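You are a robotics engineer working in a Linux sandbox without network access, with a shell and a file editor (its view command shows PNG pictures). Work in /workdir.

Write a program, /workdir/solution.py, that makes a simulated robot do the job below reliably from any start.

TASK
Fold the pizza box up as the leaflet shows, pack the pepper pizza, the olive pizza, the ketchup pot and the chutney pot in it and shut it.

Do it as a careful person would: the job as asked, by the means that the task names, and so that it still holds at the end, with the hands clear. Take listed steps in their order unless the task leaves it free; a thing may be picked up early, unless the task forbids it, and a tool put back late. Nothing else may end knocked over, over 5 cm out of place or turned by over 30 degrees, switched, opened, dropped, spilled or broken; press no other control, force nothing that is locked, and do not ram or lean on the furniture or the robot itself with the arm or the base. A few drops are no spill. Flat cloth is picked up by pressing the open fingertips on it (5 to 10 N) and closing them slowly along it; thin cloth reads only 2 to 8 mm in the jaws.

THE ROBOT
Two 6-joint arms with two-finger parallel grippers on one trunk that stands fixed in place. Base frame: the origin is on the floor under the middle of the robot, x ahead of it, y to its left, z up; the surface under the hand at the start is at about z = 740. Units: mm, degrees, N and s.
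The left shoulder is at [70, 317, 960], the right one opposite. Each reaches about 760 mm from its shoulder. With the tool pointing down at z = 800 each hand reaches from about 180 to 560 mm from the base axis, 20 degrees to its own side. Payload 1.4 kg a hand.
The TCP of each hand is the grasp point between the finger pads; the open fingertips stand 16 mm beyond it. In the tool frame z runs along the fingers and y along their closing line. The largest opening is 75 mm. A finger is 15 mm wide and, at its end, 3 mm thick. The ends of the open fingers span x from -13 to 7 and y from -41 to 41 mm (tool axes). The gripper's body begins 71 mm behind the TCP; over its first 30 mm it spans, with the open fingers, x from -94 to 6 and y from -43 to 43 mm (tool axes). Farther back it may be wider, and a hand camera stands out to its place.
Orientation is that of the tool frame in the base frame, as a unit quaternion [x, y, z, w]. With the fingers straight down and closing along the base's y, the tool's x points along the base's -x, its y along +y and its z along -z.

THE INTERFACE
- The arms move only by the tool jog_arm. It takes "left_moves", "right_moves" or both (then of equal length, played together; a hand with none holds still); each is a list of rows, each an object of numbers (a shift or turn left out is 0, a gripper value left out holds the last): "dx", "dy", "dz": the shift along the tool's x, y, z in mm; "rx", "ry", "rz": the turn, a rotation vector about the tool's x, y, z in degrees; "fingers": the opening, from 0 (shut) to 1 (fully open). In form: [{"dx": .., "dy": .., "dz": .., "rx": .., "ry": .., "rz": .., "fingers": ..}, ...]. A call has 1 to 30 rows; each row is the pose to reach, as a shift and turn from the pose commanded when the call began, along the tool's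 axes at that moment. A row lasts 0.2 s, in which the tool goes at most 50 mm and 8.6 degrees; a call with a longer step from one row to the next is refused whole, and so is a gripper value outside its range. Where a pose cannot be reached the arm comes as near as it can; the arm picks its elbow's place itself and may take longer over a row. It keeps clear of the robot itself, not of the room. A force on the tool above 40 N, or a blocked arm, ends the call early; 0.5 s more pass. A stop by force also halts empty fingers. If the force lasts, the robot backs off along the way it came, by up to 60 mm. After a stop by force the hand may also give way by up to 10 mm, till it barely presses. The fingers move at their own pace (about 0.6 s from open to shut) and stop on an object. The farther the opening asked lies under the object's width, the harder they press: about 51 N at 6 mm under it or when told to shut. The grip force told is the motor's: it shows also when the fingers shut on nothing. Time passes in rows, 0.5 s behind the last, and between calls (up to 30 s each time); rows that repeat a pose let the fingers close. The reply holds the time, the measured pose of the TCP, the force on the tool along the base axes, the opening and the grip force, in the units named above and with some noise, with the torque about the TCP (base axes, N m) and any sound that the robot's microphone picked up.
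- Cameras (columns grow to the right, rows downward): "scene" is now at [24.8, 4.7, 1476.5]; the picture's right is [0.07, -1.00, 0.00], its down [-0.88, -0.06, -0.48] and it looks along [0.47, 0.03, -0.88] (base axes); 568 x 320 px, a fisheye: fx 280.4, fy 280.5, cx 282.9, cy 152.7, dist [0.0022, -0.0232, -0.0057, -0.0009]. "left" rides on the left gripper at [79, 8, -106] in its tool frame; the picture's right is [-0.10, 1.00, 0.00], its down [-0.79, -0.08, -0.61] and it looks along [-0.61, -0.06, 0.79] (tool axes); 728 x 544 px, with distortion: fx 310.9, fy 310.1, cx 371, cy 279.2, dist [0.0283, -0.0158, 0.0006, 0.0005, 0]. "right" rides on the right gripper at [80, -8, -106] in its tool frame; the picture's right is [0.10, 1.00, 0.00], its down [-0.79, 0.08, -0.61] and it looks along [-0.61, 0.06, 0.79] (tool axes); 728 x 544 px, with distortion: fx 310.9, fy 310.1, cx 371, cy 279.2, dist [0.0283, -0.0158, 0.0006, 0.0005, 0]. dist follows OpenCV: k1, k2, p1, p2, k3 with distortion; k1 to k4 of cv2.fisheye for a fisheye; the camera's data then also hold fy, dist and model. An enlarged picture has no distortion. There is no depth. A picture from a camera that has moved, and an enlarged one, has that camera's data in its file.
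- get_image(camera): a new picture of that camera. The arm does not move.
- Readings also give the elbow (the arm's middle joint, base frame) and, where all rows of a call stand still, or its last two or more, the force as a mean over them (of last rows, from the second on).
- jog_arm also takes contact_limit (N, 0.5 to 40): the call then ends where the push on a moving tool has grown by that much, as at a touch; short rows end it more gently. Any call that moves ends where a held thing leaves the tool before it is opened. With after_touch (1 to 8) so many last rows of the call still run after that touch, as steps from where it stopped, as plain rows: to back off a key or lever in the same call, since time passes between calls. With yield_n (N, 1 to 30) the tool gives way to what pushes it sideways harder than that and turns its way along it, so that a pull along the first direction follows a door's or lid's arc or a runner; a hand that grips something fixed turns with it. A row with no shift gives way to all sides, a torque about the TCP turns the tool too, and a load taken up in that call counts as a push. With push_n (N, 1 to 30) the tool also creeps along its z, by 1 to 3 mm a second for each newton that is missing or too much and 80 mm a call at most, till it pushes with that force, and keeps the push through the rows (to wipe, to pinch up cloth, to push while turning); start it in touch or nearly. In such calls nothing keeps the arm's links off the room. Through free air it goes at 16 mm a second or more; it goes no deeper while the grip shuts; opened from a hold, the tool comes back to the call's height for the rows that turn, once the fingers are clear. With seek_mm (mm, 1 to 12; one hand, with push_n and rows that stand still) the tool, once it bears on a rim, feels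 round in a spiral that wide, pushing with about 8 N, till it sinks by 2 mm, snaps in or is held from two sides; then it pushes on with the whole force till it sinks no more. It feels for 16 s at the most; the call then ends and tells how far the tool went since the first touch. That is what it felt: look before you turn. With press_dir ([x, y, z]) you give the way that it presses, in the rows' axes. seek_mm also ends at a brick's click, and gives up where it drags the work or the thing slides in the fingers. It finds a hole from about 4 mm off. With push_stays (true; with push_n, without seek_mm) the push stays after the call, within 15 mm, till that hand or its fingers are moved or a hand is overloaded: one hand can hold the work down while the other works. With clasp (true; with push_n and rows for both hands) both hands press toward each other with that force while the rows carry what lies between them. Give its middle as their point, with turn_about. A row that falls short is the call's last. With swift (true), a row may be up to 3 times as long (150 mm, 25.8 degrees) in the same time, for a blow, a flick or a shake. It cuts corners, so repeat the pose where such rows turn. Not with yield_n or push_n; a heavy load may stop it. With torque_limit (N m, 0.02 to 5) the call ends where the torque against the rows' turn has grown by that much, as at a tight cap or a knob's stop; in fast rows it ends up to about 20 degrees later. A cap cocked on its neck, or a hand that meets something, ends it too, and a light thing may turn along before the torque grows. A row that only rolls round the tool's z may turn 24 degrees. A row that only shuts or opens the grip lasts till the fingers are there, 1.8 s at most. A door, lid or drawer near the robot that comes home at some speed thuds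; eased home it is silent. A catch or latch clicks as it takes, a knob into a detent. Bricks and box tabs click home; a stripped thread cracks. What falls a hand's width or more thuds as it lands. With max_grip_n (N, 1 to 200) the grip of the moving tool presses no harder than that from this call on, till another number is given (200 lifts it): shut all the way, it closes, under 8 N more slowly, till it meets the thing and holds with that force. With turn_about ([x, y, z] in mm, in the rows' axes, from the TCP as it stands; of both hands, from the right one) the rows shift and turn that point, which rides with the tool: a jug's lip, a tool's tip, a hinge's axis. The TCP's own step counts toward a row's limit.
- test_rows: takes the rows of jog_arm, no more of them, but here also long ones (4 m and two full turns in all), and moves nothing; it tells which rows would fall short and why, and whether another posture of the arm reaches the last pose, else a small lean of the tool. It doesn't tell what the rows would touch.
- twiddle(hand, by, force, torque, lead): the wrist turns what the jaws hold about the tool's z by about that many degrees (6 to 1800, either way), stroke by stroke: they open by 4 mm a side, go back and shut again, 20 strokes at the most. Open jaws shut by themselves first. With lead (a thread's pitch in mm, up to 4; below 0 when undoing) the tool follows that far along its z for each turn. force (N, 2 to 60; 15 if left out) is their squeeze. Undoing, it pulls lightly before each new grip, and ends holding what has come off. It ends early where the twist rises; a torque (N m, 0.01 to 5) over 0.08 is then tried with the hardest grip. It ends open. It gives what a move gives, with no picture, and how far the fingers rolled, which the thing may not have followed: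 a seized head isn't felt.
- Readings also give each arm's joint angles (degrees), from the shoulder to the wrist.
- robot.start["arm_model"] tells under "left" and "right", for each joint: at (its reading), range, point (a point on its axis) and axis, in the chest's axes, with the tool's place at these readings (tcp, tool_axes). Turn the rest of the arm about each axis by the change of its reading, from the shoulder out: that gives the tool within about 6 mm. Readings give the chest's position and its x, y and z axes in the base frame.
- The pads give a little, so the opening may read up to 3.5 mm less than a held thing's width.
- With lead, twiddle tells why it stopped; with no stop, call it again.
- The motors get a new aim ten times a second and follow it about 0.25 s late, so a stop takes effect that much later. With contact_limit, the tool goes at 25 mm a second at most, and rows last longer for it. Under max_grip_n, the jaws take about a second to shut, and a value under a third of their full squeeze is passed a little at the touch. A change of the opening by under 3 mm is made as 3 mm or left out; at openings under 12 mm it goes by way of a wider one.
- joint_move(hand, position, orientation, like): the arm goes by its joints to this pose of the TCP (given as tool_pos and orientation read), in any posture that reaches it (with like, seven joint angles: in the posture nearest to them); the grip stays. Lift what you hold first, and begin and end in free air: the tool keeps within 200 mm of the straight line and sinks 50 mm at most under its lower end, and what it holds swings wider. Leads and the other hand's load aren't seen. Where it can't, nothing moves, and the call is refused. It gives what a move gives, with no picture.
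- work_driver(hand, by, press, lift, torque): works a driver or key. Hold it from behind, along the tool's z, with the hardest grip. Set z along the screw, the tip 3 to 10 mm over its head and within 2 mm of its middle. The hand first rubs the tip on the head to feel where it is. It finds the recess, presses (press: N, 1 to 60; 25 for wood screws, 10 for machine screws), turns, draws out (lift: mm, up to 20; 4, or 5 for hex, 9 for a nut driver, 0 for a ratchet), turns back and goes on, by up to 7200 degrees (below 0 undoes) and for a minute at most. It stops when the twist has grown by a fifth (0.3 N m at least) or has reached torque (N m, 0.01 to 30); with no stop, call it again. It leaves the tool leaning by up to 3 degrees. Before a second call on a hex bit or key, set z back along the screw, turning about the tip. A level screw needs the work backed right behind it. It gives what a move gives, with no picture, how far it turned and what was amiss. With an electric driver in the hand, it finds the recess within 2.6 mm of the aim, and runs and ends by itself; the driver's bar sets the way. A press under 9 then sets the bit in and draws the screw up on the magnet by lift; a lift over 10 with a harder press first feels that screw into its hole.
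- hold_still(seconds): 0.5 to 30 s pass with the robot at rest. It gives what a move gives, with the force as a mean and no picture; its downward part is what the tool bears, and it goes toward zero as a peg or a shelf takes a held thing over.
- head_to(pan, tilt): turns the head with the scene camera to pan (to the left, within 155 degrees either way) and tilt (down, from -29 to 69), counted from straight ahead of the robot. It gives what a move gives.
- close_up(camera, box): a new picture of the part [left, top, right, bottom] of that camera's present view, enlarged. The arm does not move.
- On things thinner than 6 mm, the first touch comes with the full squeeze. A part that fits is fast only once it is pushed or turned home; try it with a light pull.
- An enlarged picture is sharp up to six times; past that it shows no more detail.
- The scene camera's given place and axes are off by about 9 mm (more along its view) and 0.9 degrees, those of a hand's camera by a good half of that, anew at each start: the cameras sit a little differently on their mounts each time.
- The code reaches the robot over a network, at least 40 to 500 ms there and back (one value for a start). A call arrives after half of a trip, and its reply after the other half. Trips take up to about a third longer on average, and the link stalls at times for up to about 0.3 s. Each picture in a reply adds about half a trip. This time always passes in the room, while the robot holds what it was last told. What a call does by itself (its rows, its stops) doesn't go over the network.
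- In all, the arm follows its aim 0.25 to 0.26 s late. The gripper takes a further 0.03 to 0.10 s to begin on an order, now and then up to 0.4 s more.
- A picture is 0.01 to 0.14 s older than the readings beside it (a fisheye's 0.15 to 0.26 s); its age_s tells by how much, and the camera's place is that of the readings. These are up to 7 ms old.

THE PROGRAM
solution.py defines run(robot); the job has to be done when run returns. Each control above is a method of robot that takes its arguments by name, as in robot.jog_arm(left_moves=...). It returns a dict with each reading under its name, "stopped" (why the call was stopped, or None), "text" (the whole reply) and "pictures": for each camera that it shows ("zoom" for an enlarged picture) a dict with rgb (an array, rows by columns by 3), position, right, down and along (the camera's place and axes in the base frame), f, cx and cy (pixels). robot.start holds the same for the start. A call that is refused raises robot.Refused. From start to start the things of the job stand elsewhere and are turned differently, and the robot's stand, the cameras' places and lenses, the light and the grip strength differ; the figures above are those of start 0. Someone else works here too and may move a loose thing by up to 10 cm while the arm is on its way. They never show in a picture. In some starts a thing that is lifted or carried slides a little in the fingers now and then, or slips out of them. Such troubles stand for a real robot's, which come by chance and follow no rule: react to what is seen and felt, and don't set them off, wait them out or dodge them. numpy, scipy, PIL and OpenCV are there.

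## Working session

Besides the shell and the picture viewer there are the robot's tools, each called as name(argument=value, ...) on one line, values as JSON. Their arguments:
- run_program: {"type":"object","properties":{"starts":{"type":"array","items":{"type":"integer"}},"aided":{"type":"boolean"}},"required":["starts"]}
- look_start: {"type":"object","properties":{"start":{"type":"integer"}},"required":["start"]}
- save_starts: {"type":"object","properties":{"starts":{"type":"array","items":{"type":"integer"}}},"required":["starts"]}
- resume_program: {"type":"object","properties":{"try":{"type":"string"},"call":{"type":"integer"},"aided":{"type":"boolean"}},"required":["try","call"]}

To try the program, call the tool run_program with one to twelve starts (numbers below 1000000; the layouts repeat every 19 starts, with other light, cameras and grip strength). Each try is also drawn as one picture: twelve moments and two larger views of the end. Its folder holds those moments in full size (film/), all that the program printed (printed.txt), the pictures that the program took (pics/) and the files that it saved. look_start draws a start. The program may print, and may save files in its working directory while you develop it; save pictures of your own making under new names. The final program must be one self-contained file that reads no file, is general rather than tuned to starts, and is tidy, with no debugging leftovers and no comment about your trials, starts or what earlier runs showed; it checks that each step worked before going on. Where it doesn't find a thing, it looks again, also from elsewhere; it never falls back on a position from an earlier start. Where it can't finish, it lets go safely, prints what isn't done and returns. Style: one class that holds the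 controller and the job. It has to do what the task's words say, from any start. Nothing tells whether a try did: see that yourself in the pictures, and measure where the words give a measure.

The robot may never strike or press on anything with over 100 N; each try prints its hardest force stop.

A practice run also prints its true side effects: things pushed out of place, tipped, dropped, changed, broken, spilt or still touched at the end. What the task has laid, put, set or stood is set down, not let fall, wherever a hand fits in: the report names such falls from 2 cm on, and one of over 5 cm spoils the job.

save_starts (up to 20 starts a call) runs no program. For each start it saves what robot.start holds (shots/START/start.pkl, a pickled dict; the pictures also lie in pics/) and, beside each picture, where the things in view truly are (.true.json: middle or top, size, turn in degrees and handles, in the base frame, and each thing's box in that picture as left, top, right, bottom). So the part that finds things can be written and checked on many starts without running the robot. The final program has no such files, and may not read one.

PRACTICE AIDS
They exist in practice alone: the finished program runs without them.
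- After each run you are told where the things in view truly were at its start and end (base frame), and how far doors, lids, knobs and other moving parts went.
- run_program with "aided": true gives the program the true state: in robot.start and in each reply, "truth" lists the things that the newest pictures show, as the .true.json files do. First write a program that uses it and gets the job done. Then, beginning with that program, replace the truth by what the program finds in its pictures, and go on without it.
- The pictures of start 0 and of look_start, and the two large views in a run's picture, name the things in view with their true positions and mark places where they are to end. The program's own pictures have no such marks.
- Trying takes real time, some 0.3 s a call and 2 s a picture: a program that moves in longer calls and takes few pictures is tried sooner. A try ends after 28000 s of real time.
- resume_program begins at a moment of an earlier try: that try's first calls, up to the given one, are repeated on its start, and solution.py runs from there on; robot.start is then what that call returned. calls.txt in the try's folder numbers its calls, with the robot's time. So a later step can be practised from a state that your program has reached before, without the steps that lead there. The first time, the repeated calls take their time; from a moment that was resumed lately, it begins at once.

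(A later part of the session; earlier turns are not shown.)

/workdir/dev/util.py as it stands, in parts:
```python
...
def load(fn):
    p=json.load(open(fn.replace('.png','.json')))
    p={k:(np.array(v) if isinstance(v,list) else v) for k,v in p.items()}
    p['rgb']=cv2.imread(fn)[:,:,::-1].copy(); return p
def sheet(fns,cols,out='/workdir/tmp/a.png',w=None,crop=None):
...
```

```bash
cd /workdir; cat src/f_straddle.py src/g_slide.py src/h_pack.py
```

```text
    def straddle_options(self, name):
        """Ways to fold a panel with one hand: one finger pins its parent down, the other takes its edge."""
        hinge, push, width, shifts = self.crease_of(name)
        options = []
        for shift, lean, flip in itertools.product(shifts, (-30, -15, 0, 15, 30), (1, -1)):
            if name.endswith('wall') and (lean > 0 or shift != -flip * (30 + 0.7 * lean)):
                continue
            middle = hinge + shift * np.cross(push, Z)
            near, far = middle + (OPEN - 6 - width) * push, middle + (width + 6) * push
            axes = [self.tool_axes(push, -tilt, lean, flip) for tilt in (0, 0, 20, self.TILT, self.TILT)]
            options.append(self.option(axes, [near + 65 * Z, near, near, near, far], OPEN, flip, (lean / 45) ** 2,
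                                       foot=middle + 15 * push, hinge=middle, push=push, width=width, lean=lean, flip=flip))
        return options

    @staticmethod
    def crease_of(name):
        """A flat panel's crease, the way from its edge to the crease, its width and places along it."""
        if name == 'flap':
            return vec(0, 329.5, CARD / 2), -Y, 41.9, (-45, 0, 45)
        if name.endswith('wall'):
            shifts = (-30, -19.5, -9, 9, 19.5, 30)
            return (vec(0, -149, CARD / 2), Y, 50, shifts) if name == 'inner wall' else (vec(0, -96.6, CARD / 2), Y, 55, shifts)
        sign = SIDES[name.split()[0]]
        if name.endswith('wing'):
            return vec(sign * 97.1, 252, CARD / 2), -sign * X, 42.2, (-32, 0, 32)
        return vec(sign * 101.6, 0, CARD / 2), -sign * X, 49.9, (-60, -30, 0, 30, 60)

    def span(self, width, foothold, depth, angle):
        """The tool's tilt and opening at which the outer finger holds a panel at this angle, its edge so deep in the jaws."""
        c, s = cos_sin(angle)
        ahead, up = foothold + width * c + CARD / 2 * s, width * s - CARD / 2 * c - CARD / 2
        tilt = min(np.degrees(np.arctan2(up, ahead) - np.arcsin(min(depth / np.hypot(ahead, up), 1))), self.TILT)
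        if angle - tilt < 90 and angle < 90 + self.TILT:
            return tilt, np.dot((ahead, up), cos_sin(tilt))
        radius = min((foothold * cos_sin(self.TILT)[1] + CARD) / max(cos_sin(angle - self.TILT)[1], 0.1), width - 12)
        ahead, up = foothold + radius * c + CARD / 2 * s, radius * s - CARD / 2 * c - CARD / 2
        return np.degrees(np.arctan2(up, ahead)), np.hypot(ahead, up)

    def straddle(self, way, angle, goal, dwell=0):
        hand, flip, push, width = way['hand'], way['flip'], way['push'], way['width']
        frame = self.box_frame()[1]
        c, s = cos_sin(angle)
        for foothold in np.arange(width + 7, 0, -0.5):
            depth = min(width * s, max(width - foothold * cos_sin(self.TILT)[1], 12))
            if self.span(width, foothold, depth, angle)[1] < OPEN - 6:
                break
        foot = way['hinge'] + foothold * push + (CARD / 2 + 6 * abs(cos_sin(way['lean'])[1])) * Z

        def pose(place, tilt, opening, press, lift, asked):
            axes = self.tool_axes(push, -tilt, way['lean'], flip)
            row = self.stroke(way, place, -press * Z, opening, axes)
            q = self.stroke(way, place, opening=opening, axes=axes)[:6]
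            row[:6] += self.spring(hand, q, vec(0, -flip * opening / 2, TIP), frame @ axes @ (-lift * Z))
            return np.r_[row[:6], asked]

        tilt, opening = self.span(width, foothold, depth, angle)
        lift = -3 if angle < 6 else 0
        self.settle(hand, pose(foot + 8 * Z, tilt, OPEN, 0, 0, OPEN))
        self.move({hand: [pose(foot - 3 * Z, tilt, OPEN, 0, 0, OPEN)]}, 4)
        foot = self.felt(way)
        trim = self.trim[hand]
        self.move({hand: [pose(foot, tilt, OPEN, press, lift, OPEN) for press in (10, 24)]}, 6)
        self.bear_down(hand, pose(foot, tilt, OPEN, 24, lift, OPEN), flip, 22)
        squeeze = np.interp(angle, [4, 20], [self.FIRM, self.SQUEEZE])
        self.move({hand: [pose(foot, tilt, opening, 28, lift, opening - 8)]}, 6, rest=3, max_grip_n=squeeze)
        self.st(f'squeeze d{foothold:.0f} h{depth:.0f} t{tilt:.0f} w{opening:.0f}', hand, flip); self.st('   B', hand, -flip)
        slack = self.reading[hand + '_grip_width'] - opening
        reached = angle
        while reached < goal:
            rows = []
            for _ in range(7 if reached < 8 else 3):
                reached = min(reached + 4 + reached / 30, goal)
                tilt, opening = self.span(width, foothold, depth, reached)
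                steep = np.clip((reached - tilt - 25) / 25, 0, 1)
                opening += slack * (1 - steep)
                rows.append(pose(foot, tilt, opening, self.PRESS, 3 * (1 - steep), opening - 8 + 6.5 * steep))
                if tilt >= self.TILT and reached - tilt < 42 or tilt > self.TILT + 7:
                    goal = reached
            held = self.move({hand: rows}, 6, holding=True, max_grip_n=squeeze + 5 * steep)
            squeeze = self.SQUEEZE
            self.st(f'to {reached:.0f} t{tilt:.0f} w{opening:.0f}', hand, flip); self.st('   B', hand, -flip)
            if not held or self.reading[hand + '_grip_width'] > opening + 4.5:
                break
        if dwell and reached > 120:
            self.call('hold_still', seconds=dwell); self.st('dwell', hand, flip)
        w = self.reading[hand + '_grip_width']
        back = [pose(foot, max(tilt, 25 * steep), o, p, 0, o) for o, p in ((min(w + 8, OPEN), 20), ((w + OPEN) / 2, 15), (OPEN, 10))]
        self.move({hand: back}, 8, max_grip_n=200)
        self.trim[hand] = trim
        self.move({hand: [pose(foot + 8 * Z, max(tilt, 25 * steep), OPEN, 0, 0, OPEN)]}, 8)
        self.st('rest', hand, flip)

    def grip_options(self, sides, ys):
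        """Ways to take an upright side from above."""
        options = []
        for side, y, lean, flip in itertools.product(sides, ys, (-32, -16, 0, 16, 32), (1, -1)):
            angle, sign = self.angles[side + ' side'], SIDES[side]
            place = self.on_panel(side + ' side', (sign * 131, y, CARD / 2))
            if angle > 55 and self.things_distance(self.in_room(place - sign * 18 * X)) > 4:
                axes = self.tool_axes(-sign * X, min(90 - angle, 5), lean, flip)
                options.append(self.option(axes, [place + 55 * Z, place], 30, cost=(lean / 60) ** 2, spot=place, side=side))
        skip = [name for name in PANELS if name.endswith('side') or self.lies_flat(name, self.angles) or abs(self.angles[name]) < 20 and name.endswith('ear')]
        return self.clear_of_card(options, self.angles, skip, 4) if options else []

    def slide(self, goal):
        """Slides the box over the table by one of its sides, toward a new place."""
        boxes = np.linspace(self.box, goal, 9)
        options = self.grip_options(SIDES, (-55, 0, 55))
        plans = []
        for hand in HANDS:
            cost, q = self.rate(hand, options, boxes)
            cost[1:][abs(np.diff(q[:, :, 1, 5], axis=0)) > 90] = np.inf
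            worst = np.maximum.accumulate(cost)
            total = worst + 2.0 * np.arange(9)[::-1, None]
            total[:2] = np.inf
            last, best = np.unravel_index(total.argmin(), total.shape)
            plans.append((total[last, best], last, dict(options[best], hand=hand)))
        cost, last, way = min(plans, key=lambda plan: plan[0])
        if not np.isfinite(cost):
            raise Trouble('no hand can move the box')
        hand, place = way['hand'], way['spot']
        packed = {name: self.relative(pose, self.box) for name, pose in self.things.items() if name not in self.loose_things()}
        self.park(OTHER[hand])
        self.travel(hand, self.stroke(way, place + 55 * Z))
        self.settle(hand, self.stroke(way, place + 30 * Z))
        self.move({hand: [self.stroke(way, place), self.stroke(way, place, opening=0)]}, 12, rest=4, max_grip_n=25)
        rows = []
        for self.box in np.linspace(boxes[0], boxes[last], 16):
            rows.append(self.stroke(way, place + 3 * Z, opening=0))
        self.things.update({name: self.absolute(pose, self.box) for name, pose in packed.items()})
        self.move({hand: rows}, 14)
        self.settle(hand, self.stroke(way, place + Z, opening=0))
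        self.st('slid', hand)
        self.move({hand: [self.stroke(way, place + Z)] * 3 + [self.stroke(way, place + 55 * Z)]}, 20)
        return last == 8

    def shape_points(self, angles):
        """Points on the outlines of all panels, in the box frame."""
        points = []
        for name, (axes, shift) in self.panel_frames(angles).items():
            outline = np.array(PANELS[name][3])
            outline = np.vstack([outline, (outline + np.roll(outline, -1, 0)) / 2])
            points.append(shift + np.c_[outline, np.full(len(outline), CARD / 2)] @ axes.T)
        points = np.vstack(points)
        return points[np.unique(np.round(points / 25), axis=0, return_index=True)[1]]

    def box_room(self, boxes, angles):
        """How much room the box has at these places: from other things, and from falling off the table."""
        origin, frame = self.box_frame(boxes)
        points = origin[..., None, :] + self.shape_points(angles) @ np.swapaxes(frame, -1, -2)
        borne = origin[..., None, :] + BORNE @ np.swapaxes(frame, -1, -2)
        near = self.things_distance(points, [name for name in self.things if name not in self.loose_things()])
        return np.minimum(np.minimum(self.room_distance(points - 6 * Z), near).min(-1), self.table_room(borne).min(-1))

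    def table_room(self, points):
        normal, distance = self.table_edge
        return points[..., :2] @ normal - distance

    def placements(self, *shapes):
        """Places that the box can be slid to, with room for these shapes too, and the fare for each."""
        steps = np.arange(-240, 241, 30.0)
        moves = np.array(list(itertools.product(steps, steps, np.arange(-45, 46, 15.0))))
        moves = moves[np.hypot(moves[:, 0], moves[:, 1]) < 260]
        now = self.box_room(self.box, self.angles)
        for share in (1, 0.75, 0.5, 0.25):
            moves = moves[self.box_room(self.box + share * moves, self.angles) > min(now - 3 + 15 * share, 15)]
        moves = np.vstack([np.zeros(3), moves])
        for angles in shapes:
            moves = moves[self.box_room(self.box + moves, angles) > np.where(moves.any(1), 15, 4)]
        fares = moves.any(1) * 1.2 + np.hypot(moves[:, 0], moves[:, 1]) / 250 + abs(moves[:, 2]) / 60
        return self.box + moves, fares

    # ---------------------------------------------------------------- packing

    @staticmethod
    def relative(pose, frame):
        """A pose on the table (x, y, turn), seen from another."""
        return np.r_[(pose[:2] - frame[:2]) @ about(2, frame[2])[:2, :2], pose[2] - frame[2]]

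    @staticmethod
    def absolute(pose, frame):
        return np.r_[frame[:2] + about(2, frame[2])[:2, :2] @ pose[:2], frame[2] + pose[2]]

    def loose_things(self):
        """The things that aren't in the box."""
        return [name for name, pose in self.things.items() if name == 'tray' or abs(self.relative(pose, self.box)[:2]).max() > 90]

    def grasp_options(self, name):
        """Ways to hold a pizza or a pot, in its own frame."""
        middle, depth, opening, step = (18, 7, 70, 180) if name.endswith('pizza') else (29, 12, 66, 30)
        options = []
        for roll, lean in itertools.product(range(0, 360, step), range(-30, 31, 10)):
            axes = about(2, roll) @ self.tool_axes(Y, 0, lean)
            place = middle * Z + axes @ vec(2, 0, depth)
            options.append(self.option(axes, [place + 70 * Z, place], opening, cost=(lean / 35) ** 2, spot=place, lean=lean))
        return options

    def rim_options(self):
        """Ways to hold the tray by its rim, in its own frame."""
        spots = [(sign * 73, y, -sign * X) for sign in (1, -1) for y in (-115, -37, 61)]
        spots += [(x, sign * 148, -sign * Y) for sign in (1, -1) for x in (-45, 0, 45)]
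        things = {name: self.relative(pose, self.things['tray']) for name, pose in self.things.items()}
        balls, options = self.hand_balls(26), []
        for (x, y, inward), back, lean, flip in itertools.product(spots, (0, 18), (-32, -16, 0, 16, 32), (1, -1)):
            place, axes = vec(x, y, 6 + abs(lean) / 12), self.tool_axes(inward, back, lean, flip)
            middles = place + (balls[:, :3] - TIP * Z) @ axes.T + TABLE * Z
            room = (self.things_distance(middles, ['tray'], things) - balls[:, 3]).min()
            if room > 0:
                cost = (lean / 60) ** 2 + back / 40 + self.tightness(room, 0, 10) / 3
                options.append(self.option(axes, [place + 55 * Z, place], 26, cost=cost, spot=place))
        return options

    def tray_outline(self, trays):
        x, y = np.meshgrid(np.linspace(-75, 75, 5), np.linspace(-150, 150, 9))
        origin, frame = self.box_frame(trays)
        return origin[..., None, :] + np.c_[x.ravel(), y.ravel(), np.full(x.size, 2)] @ np.swapaxes(frame, -1, -2)

    def plan_packing(self, names):
        """Where the box and the tray have to stand for one hand to reach both, and how it holds the tray."""
        tray = self.things['tray']
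        steps = np.arange(-240, 241, 30.0)
        moves = np.array(list(itertools.product(steps, steps, (-25, 0, 25))))
        moves = moves[np.argsort(np.hypot(moves[:, 0], moves[:, 1]) + abs(moves[:, 2]))[:500]]
        for share in (1, 0.6, 0.3):
            outline = self.tray_outline(tray + share * moves)
            room = np.minimum(self.room_distance(outline), self.table_room(outline) + 30).min(-1)
            moves = moves[room >= min(room[0] - 2 + 10 * share, 12)]
        boxes, fares = self.placements()
        slots = [self.option(about(2, roll) @ self.tool_axes(Y, 0, lean), [(*place, z) for place in PLACES.values() for z in (12, 90)], 70, cost=(lean / 35) ** 2)
                 for roll in (0, 180) for lean in (-10, 0, 10)]
        rims, plans = self.rim_options(), []
        for hand in HANDS:
            tray_cost = moves.any(1) * 2.5 + np.hypot(moves[:, 0], moves[:, 1]) / 120 + abs(moves[:, 2]) / 50
            for name in names:
                pose = self.relative(self.things[name], tray)
                carried = (abs(pose[:2]) < [75, 150]).all()
                poses = np.array([self.absolute(pose, tray + carried * move) for move in moves])
                tray_cost = tray_cost + self.rate(hand, self.grasp_options(name)[::1 if name.endswith('pizza') else 2], poses, ())[0].min(1)
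            rim_cost, q = self.rate(hand, rims, tray + moves, ())
            rim_cost = np.where(abs(q[:, :, 1, 5] - q[0, :, 1, 5]) < 90, np.maximum(rim_cost, rim_cost[0]), np.inf)
            tray_cost[1:] += rim_cost[1:].min(1)
            box_cost = self.rate(hand, slots, boxes)[0].min(1) + fares
            chosen = np.argsort(box_cost)[:150]
            origin, frame = self.box_frame(boxes[chosen])
            for m in np.argsort(tray_cost)[:40]:
                outline = self.tray_outline(tray + vec(0.5, 1)[:, None] * moves[m]).reshape(-1, 3)
                room = self.card_distance((outline - origin[:, None]) @ frame, self.angles).min(1) if m else np.full(len(chosen), 99)
                total = tray_cost[m] + box_cost[chosen] + self.tightness(room, 12, 35)
                plans.append((total.min(), boxes[chosen[total.argmin()]], tray + moves[m], dict(rims[rim_cost[m].argmin()], hand=hand)))
        return min(plans, key=lambda plan: plan[0])

    def draw_tray(self, way, goal):
        """Slides the tray by its rim."""
        hand, place, start = way['hand'], way['spot'], self.things['tray']

        def hold(tray, opening, height=0.0):
            return self.stroke(dict(way, frame=tray), place + height * Z, opening=opening)

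        self.park(OTHER[hand])
        self.travel(hand, hold(start, 26, 55))
        self.settle(hand, hold(start, 26, 18))
        self.settle(hand, hold(start, 26), 6)
        self.move({hand: [hold(start, 0)]}, rest=6, max_grip_n=40)
        self.st('rim', hand)
        held = self.reading[hand + '_grip_width'] > 0.8
        if held:
            self.move({hand: [hold(tray, 0, 1) for tray in np.linspace(start, goal, 16)]}, 8, rest=2)
            for name, pose in self.things.items():
                if (abs(self.relative(pose, start)[:2]) < [75, 150]).all():
                    self.things[name] = self.absolute(self.relative(pose, start), goal)
        end = self.things['tray']
        self.move({hand: [hold(end, 18, 1)] * 3 + [hold(end, 18, 55)]}, 15)
        return held

    def snugness(self, hand, q, opening, skip):
        """The cost of how near the hand comes to the card and to other things."""
        middles, radii = self.arm_balls(hand, q, opening)
        distance = np.minimum(self.things_distance(middles, skip), self.card_distance(self.in_box(middles), self.angles, ['base']))
        return self.tightness((distance - radii).min((-1, -2)), -1, 8) / 2

    def plan_carry(self, name):
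        """The grasp for a thing, and its pose in the box."""
        options = self.grasp_options(name)
        turns = (0, 180) if name.endswith('pizza') else range(0, 360, 30)
        poses = np.array([self.things[name]] + [self.absolute(vec(*PLACES[name], angle), self.box) for angle in turns])
        plans = []
        for hand in HANDS:
            cost, q = self.rate(hand, options, poses, ())
            cost[0] += self.snugness(hand, q[0], options[0]['opening'], [name, 'tray'])
            cost[1:] += self.snugness(hand, q[1:], options[0]['opening'] - 10, [name])
            total = cost[0] + cost[1:] + abs(q[1:, :, 0, 5] - q[0, :, 0, 5]) / 300
            slot, best = np.unravel_index(total.argmin(), total.shape)
            plans.append((total[slot, best], dict(options[best], hand=hand), poses[1 + slot]))
        return min(plans, key=lambda plan: plan[0])

    def carry(self, name, way, goal):
        """Puts a thing into the box. Tells whether the hand kept it all the way."""
        hand, place, start = way['hand'], way['spot'], self.things[name]
        width = SIZES[name.split()[-1]][1]

        def hold(pose, opening, height=0.0):
            return self.stroke(dict(way, frame=pose), place + height * Z, opening=opening)

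        def holding():
            return width - 15 < self.reading[hand + '_grip_width'] < width + 8

        self.park(OTHER[hand])
        self.travel(hand, hold(start, way['opening'], 70))
        self.settle(hand, hold(start, way['opening'], 30))
        self.settle(hand, hold(start, way['opening']), 8)
        self.move({hand: [hold(start, 0)]}, rest=12, max_grip_n=3 if name.endswith('pizza') else 6)
        self.st('grasp', hand)
        if not holding():
            self.move({hand: [hold(start, way['opening'])] * 3 + [hold(start, way['opening'], 70)]})
            return False
        ends = hold(start, 0, 68), hold(goal, 0, 68)
        between = np.linspace(*ends, 12)
        position, axes, _ = self.chain(hand, between[:, :6])
        level = axes[0] @ np.eye(3)
        rows = []
        for tcp, tool in zip(np.linspace(position[0], position[-1], 12), axes):
            swing = np.degrees(np.arctan2(np.cross(level[:, 1], tool[:, 1])[2], level[:, 1] @ tool[:, 1]))
            rows.append(np.r_[self.solve(hand, tcp, about(2, swing) @ level), 0])
        kept = self.move({hand: rows}, 16, holding=True) and holding()
        if kept:
            self.settle(hand, hold(goal, 0, 40))
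            kept = self.move({hand: [hold(goal, 0, -1)]}, 5, rest=2, holding=True) and holding()
        self.st('set', hand)
        here = np.r_[self.aimed_joints(hand), width + 10]
        self.move({hand: [here] * 4})
        self.anchor(hand)
        position, axes = self.pose(hand)
        self.move({hand: [np.r_[self.solve(hand, position + height * Z, axes), width + 10] for height in (15, 40, 70)]}, 15)
        if kept:
            self.things[name] = goal
        return kept
```

```bash
cd /workdir; cat src/i_shut.py src/x_dev.py dev/base1.py dev/g5.py dev/k1.py
```

```text
    # ---------------------------------------------------------------- shutting

    def lid_pose(self, way, wall, lid, reach):
        """The place of the shut fingertips and the tool's axes that push the lid so far from its crease."""
        swing = wall + lid
        back = np.interp(swing, [0, 60, 100, 130], [way['back'], 46, 46, 38])
        axes = self.tool_axes(-Y, back, way['lean'], way['flip'])
        on_face, corner = (self.on_panel('lid', (way['x'], 146.7 + s, -2), back_wall=wall, lid=lid) for s in (reach, 184))
        if swing < 62:
            return corner + (184 - reach) * self.tool_axes(-Y, back - 14)[:, 2], axes
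        return on_face, axes

    def shut_options(self):
        """Ways to lift the lid by its far edge, to push the back wall upright and the lid down."""
        path = [(0, 0, 184), (5, 35, 160), (6, 72, 125), (0, 78, 3), (90, 40, 3)]
        options = []
        for x, lean, flip, back in itertools.product((-30, 0, 30), range(-36, 37, 12), (1, -1), (44, 34, 24)):
            way = dict(x=x, lean=lean, flip=flip, back=back)
            places, axes = zip(*[self.lid_pose(way, *stage) for stage in path])
            options.append(self.option(np.array([axes[0], *axes]), [places[0] + vec(0, 15, 70), *places], 0,
                                       cost=(lean / 45) ** 2 + abs(x) / 100 + (44 - back) / 30, foot=places[0], **way))
        return options

    def wall_options(self):
        """Ways to hold the front wall."""
        return [self.option(self.tool_axes(Y, 0, lean, flip), [(x, -93.2, 95), (x, -93.2, 20)], 34, cost=(lean / 45) ** 2 + abs(x) / 100,
                            spot=vec(x, -93.2, 20), lean=lean, flip=flip)
                for x, lean, flip in itertools.product((-30, 0, 30), range(-36, 37, 12), (1, -1))]

    def hold_wall(self, hold):
        hand, place = hold['hand'], hold['spot']
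        self.travel(hand, self.stroke(hold, place + 75 * Z))
        self.settle(hand, self.stroke(hold, place + 44 * Z))
        self.settle(hand, self.stroke(hold, place), 10)
        self.move({hand: [self.stroke(hold, place, opening=0)]}, rest=5, max_grip_n=60)
        self.st('wall held', hand)

    def brace(self, hold, place, force):
        return self.stroke(hold, place, force * Y, 0, self.tool_axes(Y, -force / 3, hold['lean'], hold['flip']))

    def raise_lid(self, way, hold):
        hand = way['hand']

        def push(wall, lid, reach, shift=(0, 0, 0), force=(0, 0, 0)):
            place, axes = self.lid_pose(way, wall, lid, reach)
            return self.stroke(way, place + shift, force, axes=axes)

        def go(tag, start, end, count=6, step=12, **more):
            self.move({hand: [push(*stage, **more) for stage in np.linspace(start, end, count)[1:]]}, step)
            self.show(tag, hand)

        self.travel(hand, push(0, 0, 184, (0, 15, 70)))
        self.settle(hand, push(0, 0, 184, (0, 14, 14)))
        held = self.felt(hold)
        self.move({hand: [push(0, 0, 184, (0, 10, 2)), push(0, 0, 184, (0, 7, -3))]}, 4)
        self.show('table', hand)
        self.move({hand: [push(0, 0, 184, (0, 0, -1), (0, -force, -3)) for force in (0, 3, 6, 9)],
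                   hold['hand']: [self.brace(hold, held, force) for force in (0, 2, 4, 6)]}, 4)
        self.show('corner', hand)
        go('4', (0, 0, 182), (1, 3, 181), 4, 4, force=(0, -7, 0))
        self.move({hold['hand']: [self.brace(hold, held, 3)], hand: [push(*stage, force=(0, -3, 1)) for stage in np.linspace((1, 3, 181), (4, 12, 170), 5)]}, 8)
        self.show('16', hand)
        if self.tang()['lid'] < 3 and type(self.robot).__name__ != 'Fake': raise Trouble('missed the lid')
        go('40', (4, 12, 170), (5, 35, 160))
        go('60', (5, 35, 160), (6, 54, 145))
        go('75', (6, 56, 145), (5, 70, 110))
        go('low', (5, 70, 110), (0, 72, 30), 4)
        self.settle(hand, push(0, 78, 3, (0, 9, 5)), 8)
        self.move({hand: [push(0, 78, 3, (0, 7, -3)), push(0, 78, 3, (0, -1, -3))]}, 4)
        self.show('crease', hand)
        self.snap((0, 90, 60), 70)
        self.save('crease')
        self.push_wall(way, hold, held)

    def push_wall(self, way, hold, held):
        hand = way['hand']
        shift = (self.felt(way) - self.lid_pose(way, 0, 78, 2)[0]) * [0, 1, 0]

        def push(wall, inward, lift):
            c, s = cos_sin(wall)
            place = vec(way['x'], 96.6 + 53.5 * c + 1.5 * s, 1.5 + (53.5 - 4 * s) * s)
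            return self.stroke(way, place + shift, vec(0, -inward * c - lift * s, lift * c - inward * s), axes=self.lid_pose(way, wall, 40, 0)[1])

        self.move({hand: [push(0, force, 0) for force in (4, 8, 11)], hold['hand']: [self.brace(hold, held, force) for force in (4, 8, 11)]}, 5)
        self.show('pushed', hand)
        for part in np.array_split(np.linspace(0, 54, 18), 3):
            self.move({hand: [push(wall, 11 - wall / 14, min(2 + wall / 3, 6)) for wall in part]}, 5)
            self.show(f'wall {part[-1]:.0f}', hand)
        self.move({hand: [push(wall, 7 - (wall - 54) / 9, 6) for wall in np.linspace(57, 88, 10)]}, 5)
        self.show('wall 90', hand)
        self.call('hold_still', seconds=10)
        self.move({hand: [push(wall, 0, 0) for wall in (75, 60, 45)] + [self.stroke(way, vec(way['x'], 200, 40) + shift, axes=self.lid_pose(way, 45, 0, 0)[1])],
                   hold['hand']: [self.stroke(hold, held, opening=0)]}, 8)
        self.move({hold['hand']: [self.stroke(hold, held + height * Z) for height in (0, 0, 0, 75)]}, 10, max_grip_n=200)
        self.show('off', hand)

    def lid_angles(self, swing):
        """How the back wall and the lid share a swing, pushed from where they rest."""
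        wall, lid = self.angles['back wall'], self.angles['lid']
        wall = np.interp(swing, [min(wall + lid, 140), 143, 153], [wall, 85, 90])
        return {'back wall': wall, 'lid': swing - wall}

    def on_lid(self, x, swing, reach=126.0):
        return self.on_panel('lid', (x, 146.7 + reach, -1), **self.lid_angles(swing))

    def tuck_options(self):
        """Ways to lower the lid with one finger and to tuck its flap in with the other."""
        rest, options = self.angles['back wall'] + self.angles['lid'], []
        for x, lean, flip in itertools.product((-25, 0, 25), range(-30, 31, 10), (1, -1)):
            start, low = self.on_lid(x, rest - 12), self.on_lid(x, 160)
            axes = [self.tool_axes(-Y, back, lean, flip) for back in (34, 34, 32, -14, 12)]
            options.append(self.option(axes, [start + vec(0, 30, 40), start, low, self.on_lid(x, 172, 110), self.on_lid(x, 180, 112)], OPEN, -flip,
                                       (lean / 35) ** 2 + abs(x) / 60, x=x, lean=lean, flip=flip))
        return options

    def post_options(self):
        """Ways to stand the shut fingers on the table, against the back wall."""
        return [self.option(self.tool_axes(-Y, 17, lean, flip), [(0, 135, 80), (0, 107, 0)], 0, cost=(lean / 40) ** 2,
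                            spot=vec(0, 107, 0), foot=vec(0, 107, 0), lean=lean, flip=flip)
                for lean, flip in itertools.product(range(-30, 31, 10), (1, -1))]

    def shut_lid(self, way, post):
        hand, x, flare = way['hand'], way['x'], self.angles['flap']
        rest = self.angles['back wall'] + self.angles['lid']

        def tool(back):
            return self.tool_axes(-Y, back, way['lean'], way['flip'])

        def lower(swing, back=33, opening=0.0, reach=126.0, shift=(0, 0, 0), down=0.0):
            return self.stroke(way, self.on_lid(x, swing, reach) + shift, -down * Z, opening, tool(back))

        def tuck(swing, flap, back, force):
            place = self.on_panel('flap', (x, 329.5 + 28, 0), flap=flap, **self.lid_angles(swing))
            return self.stroke(dict(way, finger=way['flip']), place, force * Y, OPEN, tool(back))

        def go(tag, rows, step):
            self.move({hand: rows}, step)
            self.show(tag, hand, way['finger']); self.st('   outer', hand, -way['finger'])

        self.travel(hand, lower(rest - 12, shift=(0, 30, 40)))
        self.settle(hand, lower(rest - 12))
        go('120', [lower(swing) for swing in np.linspace(rest - 12, 120, 6)], 12)
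        go('145', [lower(swing, down=1) for swing in np.linspace(120, 145, 5)], 10)
        go('160', [lower(swing, down=1.5) for swing in np.linspace(145, 160, 4)], 8)
        self.snap((0, -30, 70), 60)
        go('open', [lower(160, 33, opening) for opening in (15, 30, 45, 60, OPEN)] + [lower(160, back, OPEN) for back in (25, 15, 5, 0)], 8)
        spot = post['spot'] + x * X
        self.travel(post['hand'], self.stroke(post, spot + vec(0, 28, 80)))
        self.settle(post['hand'], self.stroke(post, spot + vec(0, 14, 14)))
        self.press(dict(post, spot=spot))
        self.snap((0, -30, 70), 60)
        self.save('posted')
        go('half', [tuck(*stage) for stage in np.linspace((161, flare, -1, 0), (162, 85, -4, 5), 5)], 6)
        go('in', [tuck(*stage) for stage in np.linspace((162, 85, -4, 5), (163, 110, -8, self.TUCK), 5)], 6)
        self.snap((0, -60, 70), 50)
        go('down', [tuck(*stage) for stage in np.linspace((163, 110, -8, self.TUCK), (172, 106, -14, self.TUCK), 6)], 5)
        go('eased', [tuck(*stage) for stage in np.linspace((172, 106, -14, self.TUCK), (171, 80, -10, 0), 4)], 6)
        self.snap((0, -60, 60), 50)
        go('rolled', [lower(172, back, OPEN, 118, down=2) for back in (-4, 4, 12)], 6)
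        go('home', [lower(swing, 12, OPEN, 118, down=down) for swing, down in ((175, 4), (178, 7), (181, 10), (182, 12))], 4)
        go('let go', [lower(180, 12, OPEN, 118, (0, 0, height)) for height in (0, 15, 70)], 12)
        self.let_up(post)

import pickle, time, base64, zlib
np.set_printoptions(precision=1, suppress=True, linewidth=220)
SHORT={'lid flap':'flap','left lid wing':'left wing','right lid wing':'right wing'}
KNOWN={'mean force','time_s','tool_pos','orientation','contact_force','wrist_torque','grip_width','gripper_force','joint angles','elbow','chest position','chest axes','head pan, tilt','stopped','text','pictures','truth'}
class Dev(PizzaBoxJob):
    def __init__(s, robot):
        s.T={}; s.calls=0; s.out=open('log.txt','w'); s.rec=[]; s.truth(robot.start); super().__init__(robot)
    def truth(s,r):
        for t in r.get('truth',[]) or []: s.T[t['name']]=t
    def call(s,control,**kw):
        r=super().call(control,**kw); s.calls+=1; s.truth(r)
        if r.get('stopped'): s.log('STOPPED',r['stopped'])
        for k in r:
            if 'joints allow' not in k and k not in KNOWN and k.replace('left_','').replace('right_','') not in KNOWN and control not in('get_image','close_up'): s.log('KEY',control,k,str(r[k])[:150])
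        return r
    def log(s,*a): print(f'[{s.calls} {s.reading["time_s"]:.0f}s]',*a,file=s.out,flush=True)
    def tang(s): return {SHORT.get(n[10:],n[10:]):t['now'] for n,t in s.T.items() if 'now' in t and n.startswith('pizza box')}
    def tbox(s): b=s.T['pizza box']; return vec(*b['centre'][:2],b['yaw'])
    def state(s): return ' '.join(f"{''.join(w[0] for w in n.split()).upper()}={a:.0f}" for n,a in s.tang().items() if abs(a-s.__dict__.setdefault('shown',{}).get(n,0))>1.5 and not s.shown.__setitem__(n,a))+f" box{s.tbox()}"+(f" tilt{s.T['pizza box']['tilt']}" if s.T['pizza box']['tilt'] else '')
    def st(s,tag,h,finger=0):
        fr=s.box_frame()[1]; s.log(tag,h[0],'tip',s.in_box(s.fingertip(h,finger)),'F',s.force(h)@fr,'lag',(s.aimed_joints(h)-s.joints(h))[3:],'w',s.reading[h+'_grip_width'],'g',s.reading[h+'_gripper_force'],s.state())
    def snap(s,P=(0,0,20),n=62):
        r=s.call('get_image',camera='scene')['pictures']['scene']
        v=dict(position=np.array(r['position']),axes=vec(r['right'],r['down'],r['along']).T,f=vec(r['f'],r['fy']),c=vec(r['cx'],r['cy']),fisheye=np.array(r['dist']))
        u=np.clip(s.project(v,s.in_room([P]))[0][0],[n,n],[568-n,320-n]); s.call('close_up',camera='scene',box=[int(x) for x in(u[0]-n,u[1]-n,u[0]+n,u[1]+n)]); s.keep()
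    def keep(s):
        s.rec.append((s.calls,s.tbox(),s.tang(),{h:s.joints(h) for h in HANDS},dict(s.opening))); pickle.dump(s.rec,open('rec.pkl','wb'))
    def save(s,tag):
        d={k:v for k,v in s.__dict__.items() if k not in('robot','out','rim','reading','rec')}; d['reading']={k:v for k,v in s.reading.items() if k not in('pictures','text','truth','arm_model')}
        pickle.dump(d,open(f'state_{tag}.pkl','wb')); s.log('SAVED',tag,'call',s.calls)
    def restore(s,blob):
        d=pickle.loads(zlib.decompress(base64.b64decode(blob))); s.__dict__.update(d); s.adrift={h:True for h in HANDS}
    def route(s,h,goal,opening):
        t=time.process_time()
        try: return super().route(h,goal,opening)
        finally:
            if time.process_time()-t>1.5: s.log('route cpu',h,round(time.process_time()-t,1),s.clearance(h,np.array([s.aimed_joints(h),goal]),opening),s.aimed_joints(h),goal)
    def trace(s,h,l,e): pass
    def final(s): s.shown={}; return s.state()
    def settle(s,h,goal,*a):
        super().settle(h,goal,*a); e=s.pose(h)[0]-s.chain(h,goal[:6])[0]
        if np.linalg.norm(e)>3: s.log('UNSETTLED',h,e@s.box_frame()[1],'q',s.joints(h),'lack',goal[:6]-s.joints(h),'trim',s.trim[h],'F',s.force(h))
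    def show(s,*a): s.call('get_image',camera='scene'); s.st(*a)
LEAF={340:(530,-304,-144),327:(541,-304,-142)}
class E(Dev):
    FIRM=19; WING=90; TUCK=10; TILT=38; SQUEEZE=12; PRESS=31
    table_edge=(vec(.707,-.707),115.)
    def sync(s):
        if type(s.robot).__name__=='Fake' and s.box is not None and s.calls>40 and s.things: return
        s.box=s.tbox(); s.box[2]%=360; s.angles.update(s.tang()); s.obstacles.pop('tray',0)
        for n in PLACES: s.things[n]=vec(*s.T[n]['centre'][:2],s.T[n]['yaw'])
        if 'tray' not in s.things: s.things['tray']=s.absolute(vec(0,-18,-2),s.things['olive pizza'])
        if 'serving tray' in s.T: s.things['tray']=vec(*s.T['serving tray']['centre'][:2],s.T['serving tray']['yaw'])
    def begin(s):
        s.sync(); x,y,yaw=LEAF[int(s.box[0])]
        s.obstacles['leaflet']=(vec(x,y,TABLE),yaw,vec(-210,-96.5,0),vec(210,96.5,265),36)
        s.park('left','right'); s.call('head_to',pan=-10,tilt=62)
        for h in('right','left'):
            fits,tips=s.calibrate_hand(h); s.log(h,len(fits),s.offsets[h],s.mounts[h],tips is not None,'res',np.abs(s.hand_errors(fits,tips,s.offsets[h],s.mounts[h],s.box))[12:].max()); s.park(h)
    def ready(s,works,holds,shapes=()):
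        t=time.process_time()
        r=s.choose(works,holds,s.box[None],np.zeros(1))
        if r[0]>1.5:
            b,f=s.placements(*shapes); r=s.choose(works,holds,b,f); s.log('placements',len(b),r[:2],'cpu',round(time.process_time()-t,1))
            if len(r)>1 and abs(r[1]-s.box).max()>1:
                s.shift_box(r[1])
                r=s.choose(works,holds,s.box[None],np.zeros(1))
        if len(r)==1: raise Trouble('no plan')
        c,_,w,h=r; s.log('plan',round(c,2),w['hand'],{k:w[k] for k in('flip','lean','x','most','askew','top') if k in w},'x',w['axes'][0][:,0],'z',w['axes'][0][:,2],'hold',h and (h['spot'],h['axes'][0][:,2]),'cpu',round(time.process_time()-t,1))
        if h: s.park(w['hand']); s.travel(h['hand'],s.stroke(h,h['spot']+55*Z)); s.press(h)
        else: s.park(OTHER[w['hand']])
        s.travel(w['hand'],s.stroke(w,w['tcp'][0]+w['axes'][0]@vec(0,w['finger']*w['opening']/2,TIP)))
        return w,h
    def shift_box(s,goal):
        for i in range(3):
            done=s.slide(goal); s.call('get_image',camera='scene'); want=s.box; s.sync(); s.log('slid to',want,s.box)
            if done: break
    def ear(s,name,n=3):
        for i in range(n):
            s.sync()
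            if s.angles[name]>72: break
            w,h=s.ready(s.ear_options(name),s.hold_options([(x,y,0) for x in(-55,0,55) for y in(-55,0,60)],s.angles))
            s.fold_ear(w,name); s.let_up(h); s.snap()
            if type(s.robot).__name__=='Fake': s.angles[name]=.6*w['most']
        s.save(name.replace(' ','_'))
    def front(s):
        s.sync()
        w,h=s.ready(s.front_options(),s.hold_options([(x,y,0) for x in(-55,0,55) for y in(20,45,70)],s.angles))
        if s.angles['front wall']<15: s.lift_front(w); s.snap(); s.sync(); s.save('lifted')
        s.lock_front(w); s.let_up(h); s.snap(); s.save('front')
    def bent(s,name): return s.angles[name]+(s.angles['wall top'] if name=='inner wall' else 0)
    def solo(s,works): return s.ready(works,None)[0]
    def panel(s,name,goal,enough,n=4,dwell=0):
        s.call('get_image',camera='scene'); s.sync(); w=s.solo(s.straddle_options(name))
        for i in range(n):
            s.sync()
            if s.bent(name)>=enough: break
            try: s.straddle(w,s.bent(name),goal+(6 if s.bent(name)>enough-12 else 0),dwell)
            except Trouble as e:
                s.log('TROUBLE',e); s.move({w['hand']:[s.stroke(w,s.felt(w)+10*Z)]})
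        s.move({w['hand']:[s.stroke(w,s.felt(w)+60*Z,axes=w['axes'][2])]})
        s.snap(); s.save(name.replace(' ','_')); s.sync()
        if s.bent(name)<enough-8 and type(s.robot).__name__!='Fake': raise Trouble(name)
    def look(s): s.call('get_image',camera='scene'); s.sync()
    def pack(s):
        s.look(); c,box,tray,way=s.plan_packing(list(PLACES)); home=s.things['tray']; s.log('plan',c,box,tray,home,way['hand'])
        if abs(box-s.box).max()>1: s.shift_box(box)
        if abs(tray-home).max()>1: s.log(s.draw_tray(way,tray)); s.park(*HANDS); s.look()
        for n in PLACES:
            c,w,goal=s.plan_carry(n); s.log('plan',n,c,w['hand'],w['lean'],s.relative(goal,s.box))
            s.log(s.carry(n,w,goal)); s.park(*HANDS); s.look(); s.log(s.relative(s.things[n],s.box),s.T[n]['tilt'])
        if abs(tray-home).max()>1: s.log(s.draw_tray(way,home)); s.park(*HANDS); s.look()
        s.snap(); s.save('packed')
    def both(s,o,c,sh,hands=HANDS):
        b,f=s.placements(*sh); r=s.choose(o,c,b,f,hands); s.log('plan',r[:2],len(o),c and len(c))
        if abs(r[1]-s.box).max()>1: s.shift_box(r[1])
        r=s.choose(o,c,s.box[None],np.zeros(1),hands); s.log('plan',r[:2],[{k:w[k] for k in('hand','x','lean','flip','back','reach','info') if k in w} for w in r[2:] if w])
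        return r[2:]
    def lift(s):
        s.look(); w,h=s.both(s.shut_options(),s.wall_options(),[{**s.angles,'lid':a} for a in(15,30,50,75)])
        s.park(w['hand']); s.hold_wall(h); s.raise_lid(w,h); s.look()
        if type(s.robot).__name__=='Fake': s.angles.update({'back wall':47,'lid':33})
        s.park(*HANDS); s.snap((0,60,60),75); s.save('raised'); s.sync()
        if s.angles['back wall']<30: raise Trouble('wall')
    def shut(s):
        s.look(); w,p=s.both(s.tuck_options(),s.post_options(),[]); s.park(p['hand']); s.shut_lid(w,p); s.look()
        if type(s.robot).__name__=='Fake': s.angles.update({'back wall':90,'lid':90})
        s.save('tucked'); s.park(*HANDS); s.snap((0,0,60),62); s.show('parked','left'); s.call('hold_still',seconds=30); s.show('later','left')
def run(robot):
    s=E(robot); s.restore(BLOB)
    try:
        s.panel('left side',150,85,n=5,dwell=10); s.panel('right side',150,85,n=5,dwell=10)
        s.ear('left front ear'); s.ear('right front ear')
        s.panel('inner wall',172,85,n=6,dwell=8)
        s.front()
    except Trouble as e: print('TROUBLE',e)
    print(s.final())
def run(robot):
    s=E(robot); s.restore(BLOB); s.sync()
    try:
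        s.panel('flap',116,56,n=5)
        for side in ('left','right'): s.panel(side+' wing',166,94,n=6,dwell=10)
        if type(robot).__name__=='Fake': s.angles.update({'flap':60,'left wing':97,'right wing':97})
        s.pack(); s.lift(); s.shut()
    except Trouble as e: print(e)
    print(s.final())
```

```bash
cd /workdir; ls runs/014_start8/ runs/014_start8/pics | head -60; cat tmp/util.py; cat tmp/fake.py; ls shots/0 shots/0/pics; cat dev/g7.py
```

```text
runs/014_start8/:
calls.txt
film
film.png
out.pkl
pics
printed.txt
solution.py

runs/014_start8/pics:
000_left.json
000_left.png
000_right.json
000_right.png
000_scene.json
000_scene.png
006_scene.json
006_scene.png
009_scene.json
009_scene.png
012_scene.json
012_scene.png
013_zoom.json
013_zoom.png
014_zoom.json
014_zoom.png
015_zoom.json
015_zoom.png
019_right.json
019_right.png
020_scene.json
020_scene.png
021_zoom.json
021_zoom.png
026_right.json
026_right.png
031_right.json
031_right.png
036_right.json
036_right.png
041_right.json
041_right.png
048_left.json
048_left.png
049_zoom.json
049_zoom.png
053_left.json
053_left.png
058_left.json
058_left.png
064_left.json
064_left.png
069_left.json
069_left.png
import sys; sys.path.insert(0,'/workdir/dev')
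from lib0 import *
import json,glob
def load(fn):
    p=json.load(open(fn.replace('.png','.json')))
    p={k:(np.array(v) if isinstance(v,list) else v) for k,v in p.items()}
    p['rgb']=cv2.imread(fn)[:,:,::-1].copy(); return p
def sheet(fns,cols,out='/workdir/tmp/a.png',w=None,crop=None):
    ims=[]
    for f in fns:
        i=cv2.imread(f) if isinstance(f,str) else f
        if crop: i=i[crop[1]:crop[3],crop[0]:crop[2]]
        if w: i=cv2.resize(i,(w,int(i.shape[0]*w/i.shape[1])),interpolation=cv2.INTER_AREA)
        i=i.copy()
        if isinstance(f,str): cv2.putText(i,f.split('/')[-1][:-4],(4,16),0,.5,(0,255,255),1)
        ims.append(i)
    H=max(i.shape[0] for i in ims); W=max(i.shape[1] for i in ims)
    rows=(len(ims)+cols-1)//cols; a=np.zeros((rows*H,cols*W,3),np.uint8)
    for k,i in enumerate(ims): a[k//cols*H:k//cols*H+i.shape[0],k%cols*W:k%cols*W+i.shape[1]]=i
    cv2.imwrite(out,a)
def scatter(x,y,c=None,title='',W=400,H=300):
    a=np.full((H,W,3),255,np.uint8); x=np.array(x,float); y=np.array(y,float)
    lo=np.array([x.min(),y.min()]); hi=np.array([x.max(),y.max()])+1e-9
    def px(u,v): return int(20+(u-lo[0])/(hi[0]-lo[0])*(W-40)),int(H-20-(v-lo[1])/(hi[1]-lo[1])*(H-50))
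    cv2.line(a,px(0,lo[1]),px(0,hi[1]),(200,200,200)); cv2.line(a,px(lo[0],0),px(hi[0],0),(200,200,200))
    for i in range(len(x)): cv2.circle(a,px(x[i],y[i]),2,[(200,0,0),(0,0,220),(0,150,0),(0,150,200),(150,0,150)][0 if c is None else int(c[i])%5],-1)
    cv2.putText(a,f'{title} x[{lo[0]:.2f},{hi[0]:.2f}] y[{lo[1]:.2f},{hi[1]:.2f}]',(4,16),0,.42,(0,0,0),1); return a
"""kinematic stand-in for the robot: catches code errors and planning failures"""
import sys,pickle,json,numpy as np,importlib.util,os
from scipy.spatial.transform import Rotation as Rot
sp=importlib.util.spec_from_file_location('sol','/workdir/solution.py'); sol=importlib.util.module_from_spec(sp); sp.loader.exec_module(sol)
class Fake:
    Refused=Exception
    def __init__(s,st):
        s.start=pickle.load(open(f'/workdir/shots/{st}/start.pkl','rb')); s.start['truth']=json.load(open(f'/workdir/shots/{st}/pics/000_scene.true.json'))['things']
        s.r={k:v for k,v in s.start.items() if k not in('pictures','truth')}; s.r['stopped']=None
        s.p={h:(np.array(s.r[h+'_tool_pos']),Rot.from_quat(s.r[h+'_orientation']).as_matrix()) for h in('left','right')}
    def jog_arm(s,left_moves=None,right_moves=None,**kw):
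        s.g=kw.get('max_grip_n',getattr(s,'g',0))
        for h,m in(('left',left_moves),('right',right_moves)):
            if not m: continue
            assert len(m)<=30; p0,R0=s.p[h]; lp,lR=p0,R0
            for r in m:
                p=p0+R0@[r['dx'],r['dy'],r['dz']]; R=R0@Rot.from_rotvec([r['rx'],r['ry'],r['rz']],degrees=True).as_matrix()
                assert np.linalg.norm(p-lp)<50 and np.degrees(Rot.from_matrix(lR.T@R).magnitude())<8.6; lp,lR=p,R
            s.p[h]=p,R; s.r=dict(s.r); s.r[h+'_tool_pos']=p.tolist(); s.r[h+'_orientation']=Rot.from_matrix(R).as_quat().tolist(); s.r[h+'_grip_width']=m[-1]['fingers']*75 or (48 if s.g in(3,6) else 2.5); n=len(m)
        s.r['time_s']+=.7+.2*n; return s.r
    def get_image(s,camera): return {'pictures':s.start['pictures']}
    def close_up(s,**k): return {'pictures':{}}
    def joint_move(s,hand,position,orientation,**k): s.p[hand]=np.array(position),Rot.from_quat(orientation).as_matrix(); return s.r
    def head_to(s,**k): return s.r
    def hold_still(s,**k): return s.r
if __name__=='__main__':
    os.makedirs('/workdir/tmp/fk',exist_ok=True); os.chdir('/workdir/tmp/fk')
    def cal(s,h):
        for q in s.lookouts(h,6): s.travel(h,np.r_[q,75])
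        raise_=s.picture(h); return [],None
    sol.Dev.calibrate_hand=cal
    sol.Dev.hand_errors=lambda s,*a:np.zeros(13)
    for st in sys.argv[1:]:
        f=Fake(int(st))
        if sol.BLOB:
            import zlib,base64; d=pickle.loads(zlib.decompress(base64.b64decode(sol.BLOB))); f.r=dict(d['reading']); f.p=dict(d['aim'])
        sol.run(f); os.system('grep -E "plan" log.txt; tail -1 log.txt')
shots/0:
pics
start.pkl

shots/0/pics:
000_left.json
000_left.png
000_left.true.json
000_right.json
000_right.png
000_right.true.json
000_scene.json
000_scene.png
000_scene.true.json
def run(robot):
    s=E(robot); s.restore(BLOB)
    try: s.ear('right back ear')
    except Trouble as e: print('TROUBLE',e)
    print(s.final())
```

```bash
cd /workdir; cat runs/014_start8/calls.txt | head -22; cat runs/014_start8/pics/009_scene.json; echo; cat runs/014_start8/pics/013_zoom.json; echo; python -c "
import json
for t in json.load(open('shots/0/pics/000_scene.true.json'))['things']: print(t)
"; cd tmp; python -c "
from util import *
sheet(['../runs/014_start%d/pics/%s.png'%(s,n) for s in (2,8) for n in ('006_scene','009_scene','012_scene')],3)
"
```

```text
1 1.2 s jog_arm
2 4.8 s jog_arm
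3 6.3 s head_to
4 7.4 s hold_still
5 7.5 s get_image
6 9.4 s head_to
7 10.5 s hold_still
8 10.7 s get_image
9 12.1 s head_to
10 13.2 s hold_still
11 13.3 s get_image
12 13.5 s close_up
13 13.6 s close_up
14 13.8 s close_up
15 19.5 s jog_arm
16 21.8 s jog_arm
17 21.9 s get_image
18 22.1 s get_image
19 22.3 s close_up
20 23.8 s jog_arm
21 26.0 s jog_arm
22 28.0 s jog_arm
{"position": [26.0, -41.6, 1489.5], "right": [-0.5005, -0.8658, 0.0], "down": [-0.6815, 0.394, -0.6167], "along": [0.5339, -0.3086, -0.7872], "f": 280.4, "cx": 282.9, "cy": 152.7, "fy": 280.5, "dist": [0.0022, -0.0232, -0.0057, -0.0009], "model": "fisheye", "age_s": 0.219}
{"position": [23.3, -12.3, 1476.0], "right": [-0.1749, -0.9846, 0.0], "down": [-0.869, 0.1544, -0.4701], "along": [0.4628, -0.0822, -0.8826], "f": 983.9, "cx": 366.7, "cy": 187.5, "age_s": 0.226}
{'name': 'pizza box', 'centre': [340.0, 123.0, 741.0], 'size': [203.0, 193.0, 3.0], 'yaw': -179.0, 'tilt': 0, 'foot_top_z': [740.0, 743.0], 'box': [216, 143, 287, 210]}
{'name': 'pepper pizza', 'centre': [505.0, 614.0, 755.0], 'size': [114.0, 52.0, 22.0], 'yaw': -40.0, 'tilt': 0, 'foot_top_z': [744.0, 765.0], 'box': [113, 108, 142, 135]}
{'name': 'pizza box inside', 'top': [340.0, 122.0, 743.0], 'size': [176.0, 156.0], 'yaw': -179.0}
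{'name': 'olive pizza', 'centre': [452.0, 547.0, 755.0], 'size': [114.0, 52.0, 22.0], 'yaw': -36.0, 'tilt': 0, 'foot_top_z': [744.0, 765.0], 'box': [123, 119, 153, 149]}
{'name': 'ketchup pot', 'centre': [355.0, 486.0, 760.0], 'size': [46.0, 46.0, 32.0], 'yaw': -38.0, 'tilt': 0, 'foot_top_z': [744.0, 776.0], 'box': [135, 151, 150, 166]}
{'name': 'chutney pot', 'centre': [415.0, 439.0, 760.0], 'size': [46.0, 46.0, 32.0], 'yaw': -38.0, 'tilt': 0, 'foot_top_z': [744.0, 776.0], 'box': [152, 135, 167, 151]}
{'name': 'pizza box right back ear', 'centre': [215.0, 0.0, 741.0], 'handles': [[220.0, -22.0, 741.0]], 'moves': 'turns', 'axis': [-1.0, -0.02, 0.0], 'pivot': [214.0, 28.0, 741.0], 'now': 0.0, 'shut_open': [90.0, 0.0], 'box': [282, 211, 304, 227]}
{'name': 'pizza box back wall', 'centre': [342.0, 1.0, 741.0], 'moves': 'turns', 'axis': [-1.0, -0.02, 0.0], 'pivot': [341.0, 27.0, 741.0], 'now': -0.0, 'shut_open': [90.0, 0.0], 'box': [284, 154, 303, 211]}
{'name': 'pizza box right side', 'centre': [213.0, 121.0, 741.0], 'moves': 'turns', 'axis': [-0.02, 1.0, 0.0], 'pivot': [238.0, 121.0, 741.0], 'now': 0.0, 'shut_open': [90.0, 0.0], 'box': [214, 206, 283, 227]}
{'name': 'pizza box right lid wing', 'centre': [227.0, -121.0, 741.0], 'handles': [[213.0, -132.0, 741.0]], 'moves': 'turns', 'axis': [-0.02, 1.0, 0.0], 'pivot': [247.0, -117.0, 741.0], 'now': 0.0, 'shut_open': [90.0, 0.0], 'box': [304, 207, 364, 226]}
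{'name': 'pizza box lid', 'centre': [344.0, -115.0, 741.0], 'moves': 'turns', 'axis': [-1.0, -0.02, 0.0], 'pivot': [342.0, -23.0, 741.0], 'now': 0.0, 'shut_open': [90.0, 0.0], 'box': [303, 149, 367, 212]}
{'name': 'pizza box left back ear', 'centre': [468.0, 4.0, 741.0], 'handles': [[459.0, -17.0, 741.0]], 'moves': 'turns', 'axis': [-1.0, -0.02, 0.0], 'pivot': [468.0, 32.0, 741.0], 'now': 0.0, 'shut_open': [90.0, 0.0]}
{'name': 'pizza box left side', 'centre': [466.0, 126.0, 741.0], 'moves': 'turns', 'axis': [0.02, -1.0, 0.0], 'pivot': [441.0, 125.0, 741.0], 'now': 0.0, 'shut_open': [90.0, 0.0], 'box': [226, 130, 262, 145]}
{'name': 'pizza box left lid wing', 'centre': [461.0, -116.0, 741.0], 'handles': [[475.0, -127.0, 741.0]], 'moves': 'turns', 'axis': [0.02, -1.0, 0.0], 'pivot': [441.0, -113.0, 741.0], 'now': 0.0, 'shut_open': [90.0, 0.0], 'box': [324, 137, 360, 150]}
{'name': 'pizza box right front ear', 'centre': [211.0, 243.0, 741.0], 'handles': [[215.0, 266.0, 741.0]], 'moves': 'turns', 'axis': [1.0, 0.02, 0.0], 'pivot': [211.0, 214.0, 741.0], 'now': -0.0, 'shut_open': [90.0, 0.0], 'box': [194, 205, 217, 221]}
{'name': 'pizza box front wall', 'centre': [337.0, 245.0, 741.0], 'moves': 'turns', 'axis': [1.0, 0.02, 0.0], 'pivot': [338.0, 220.0, 741.0], 'now': -0.0, 'shut_open': [90.0, 0.0], 'box': [198, 142, 227, 206]}
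```

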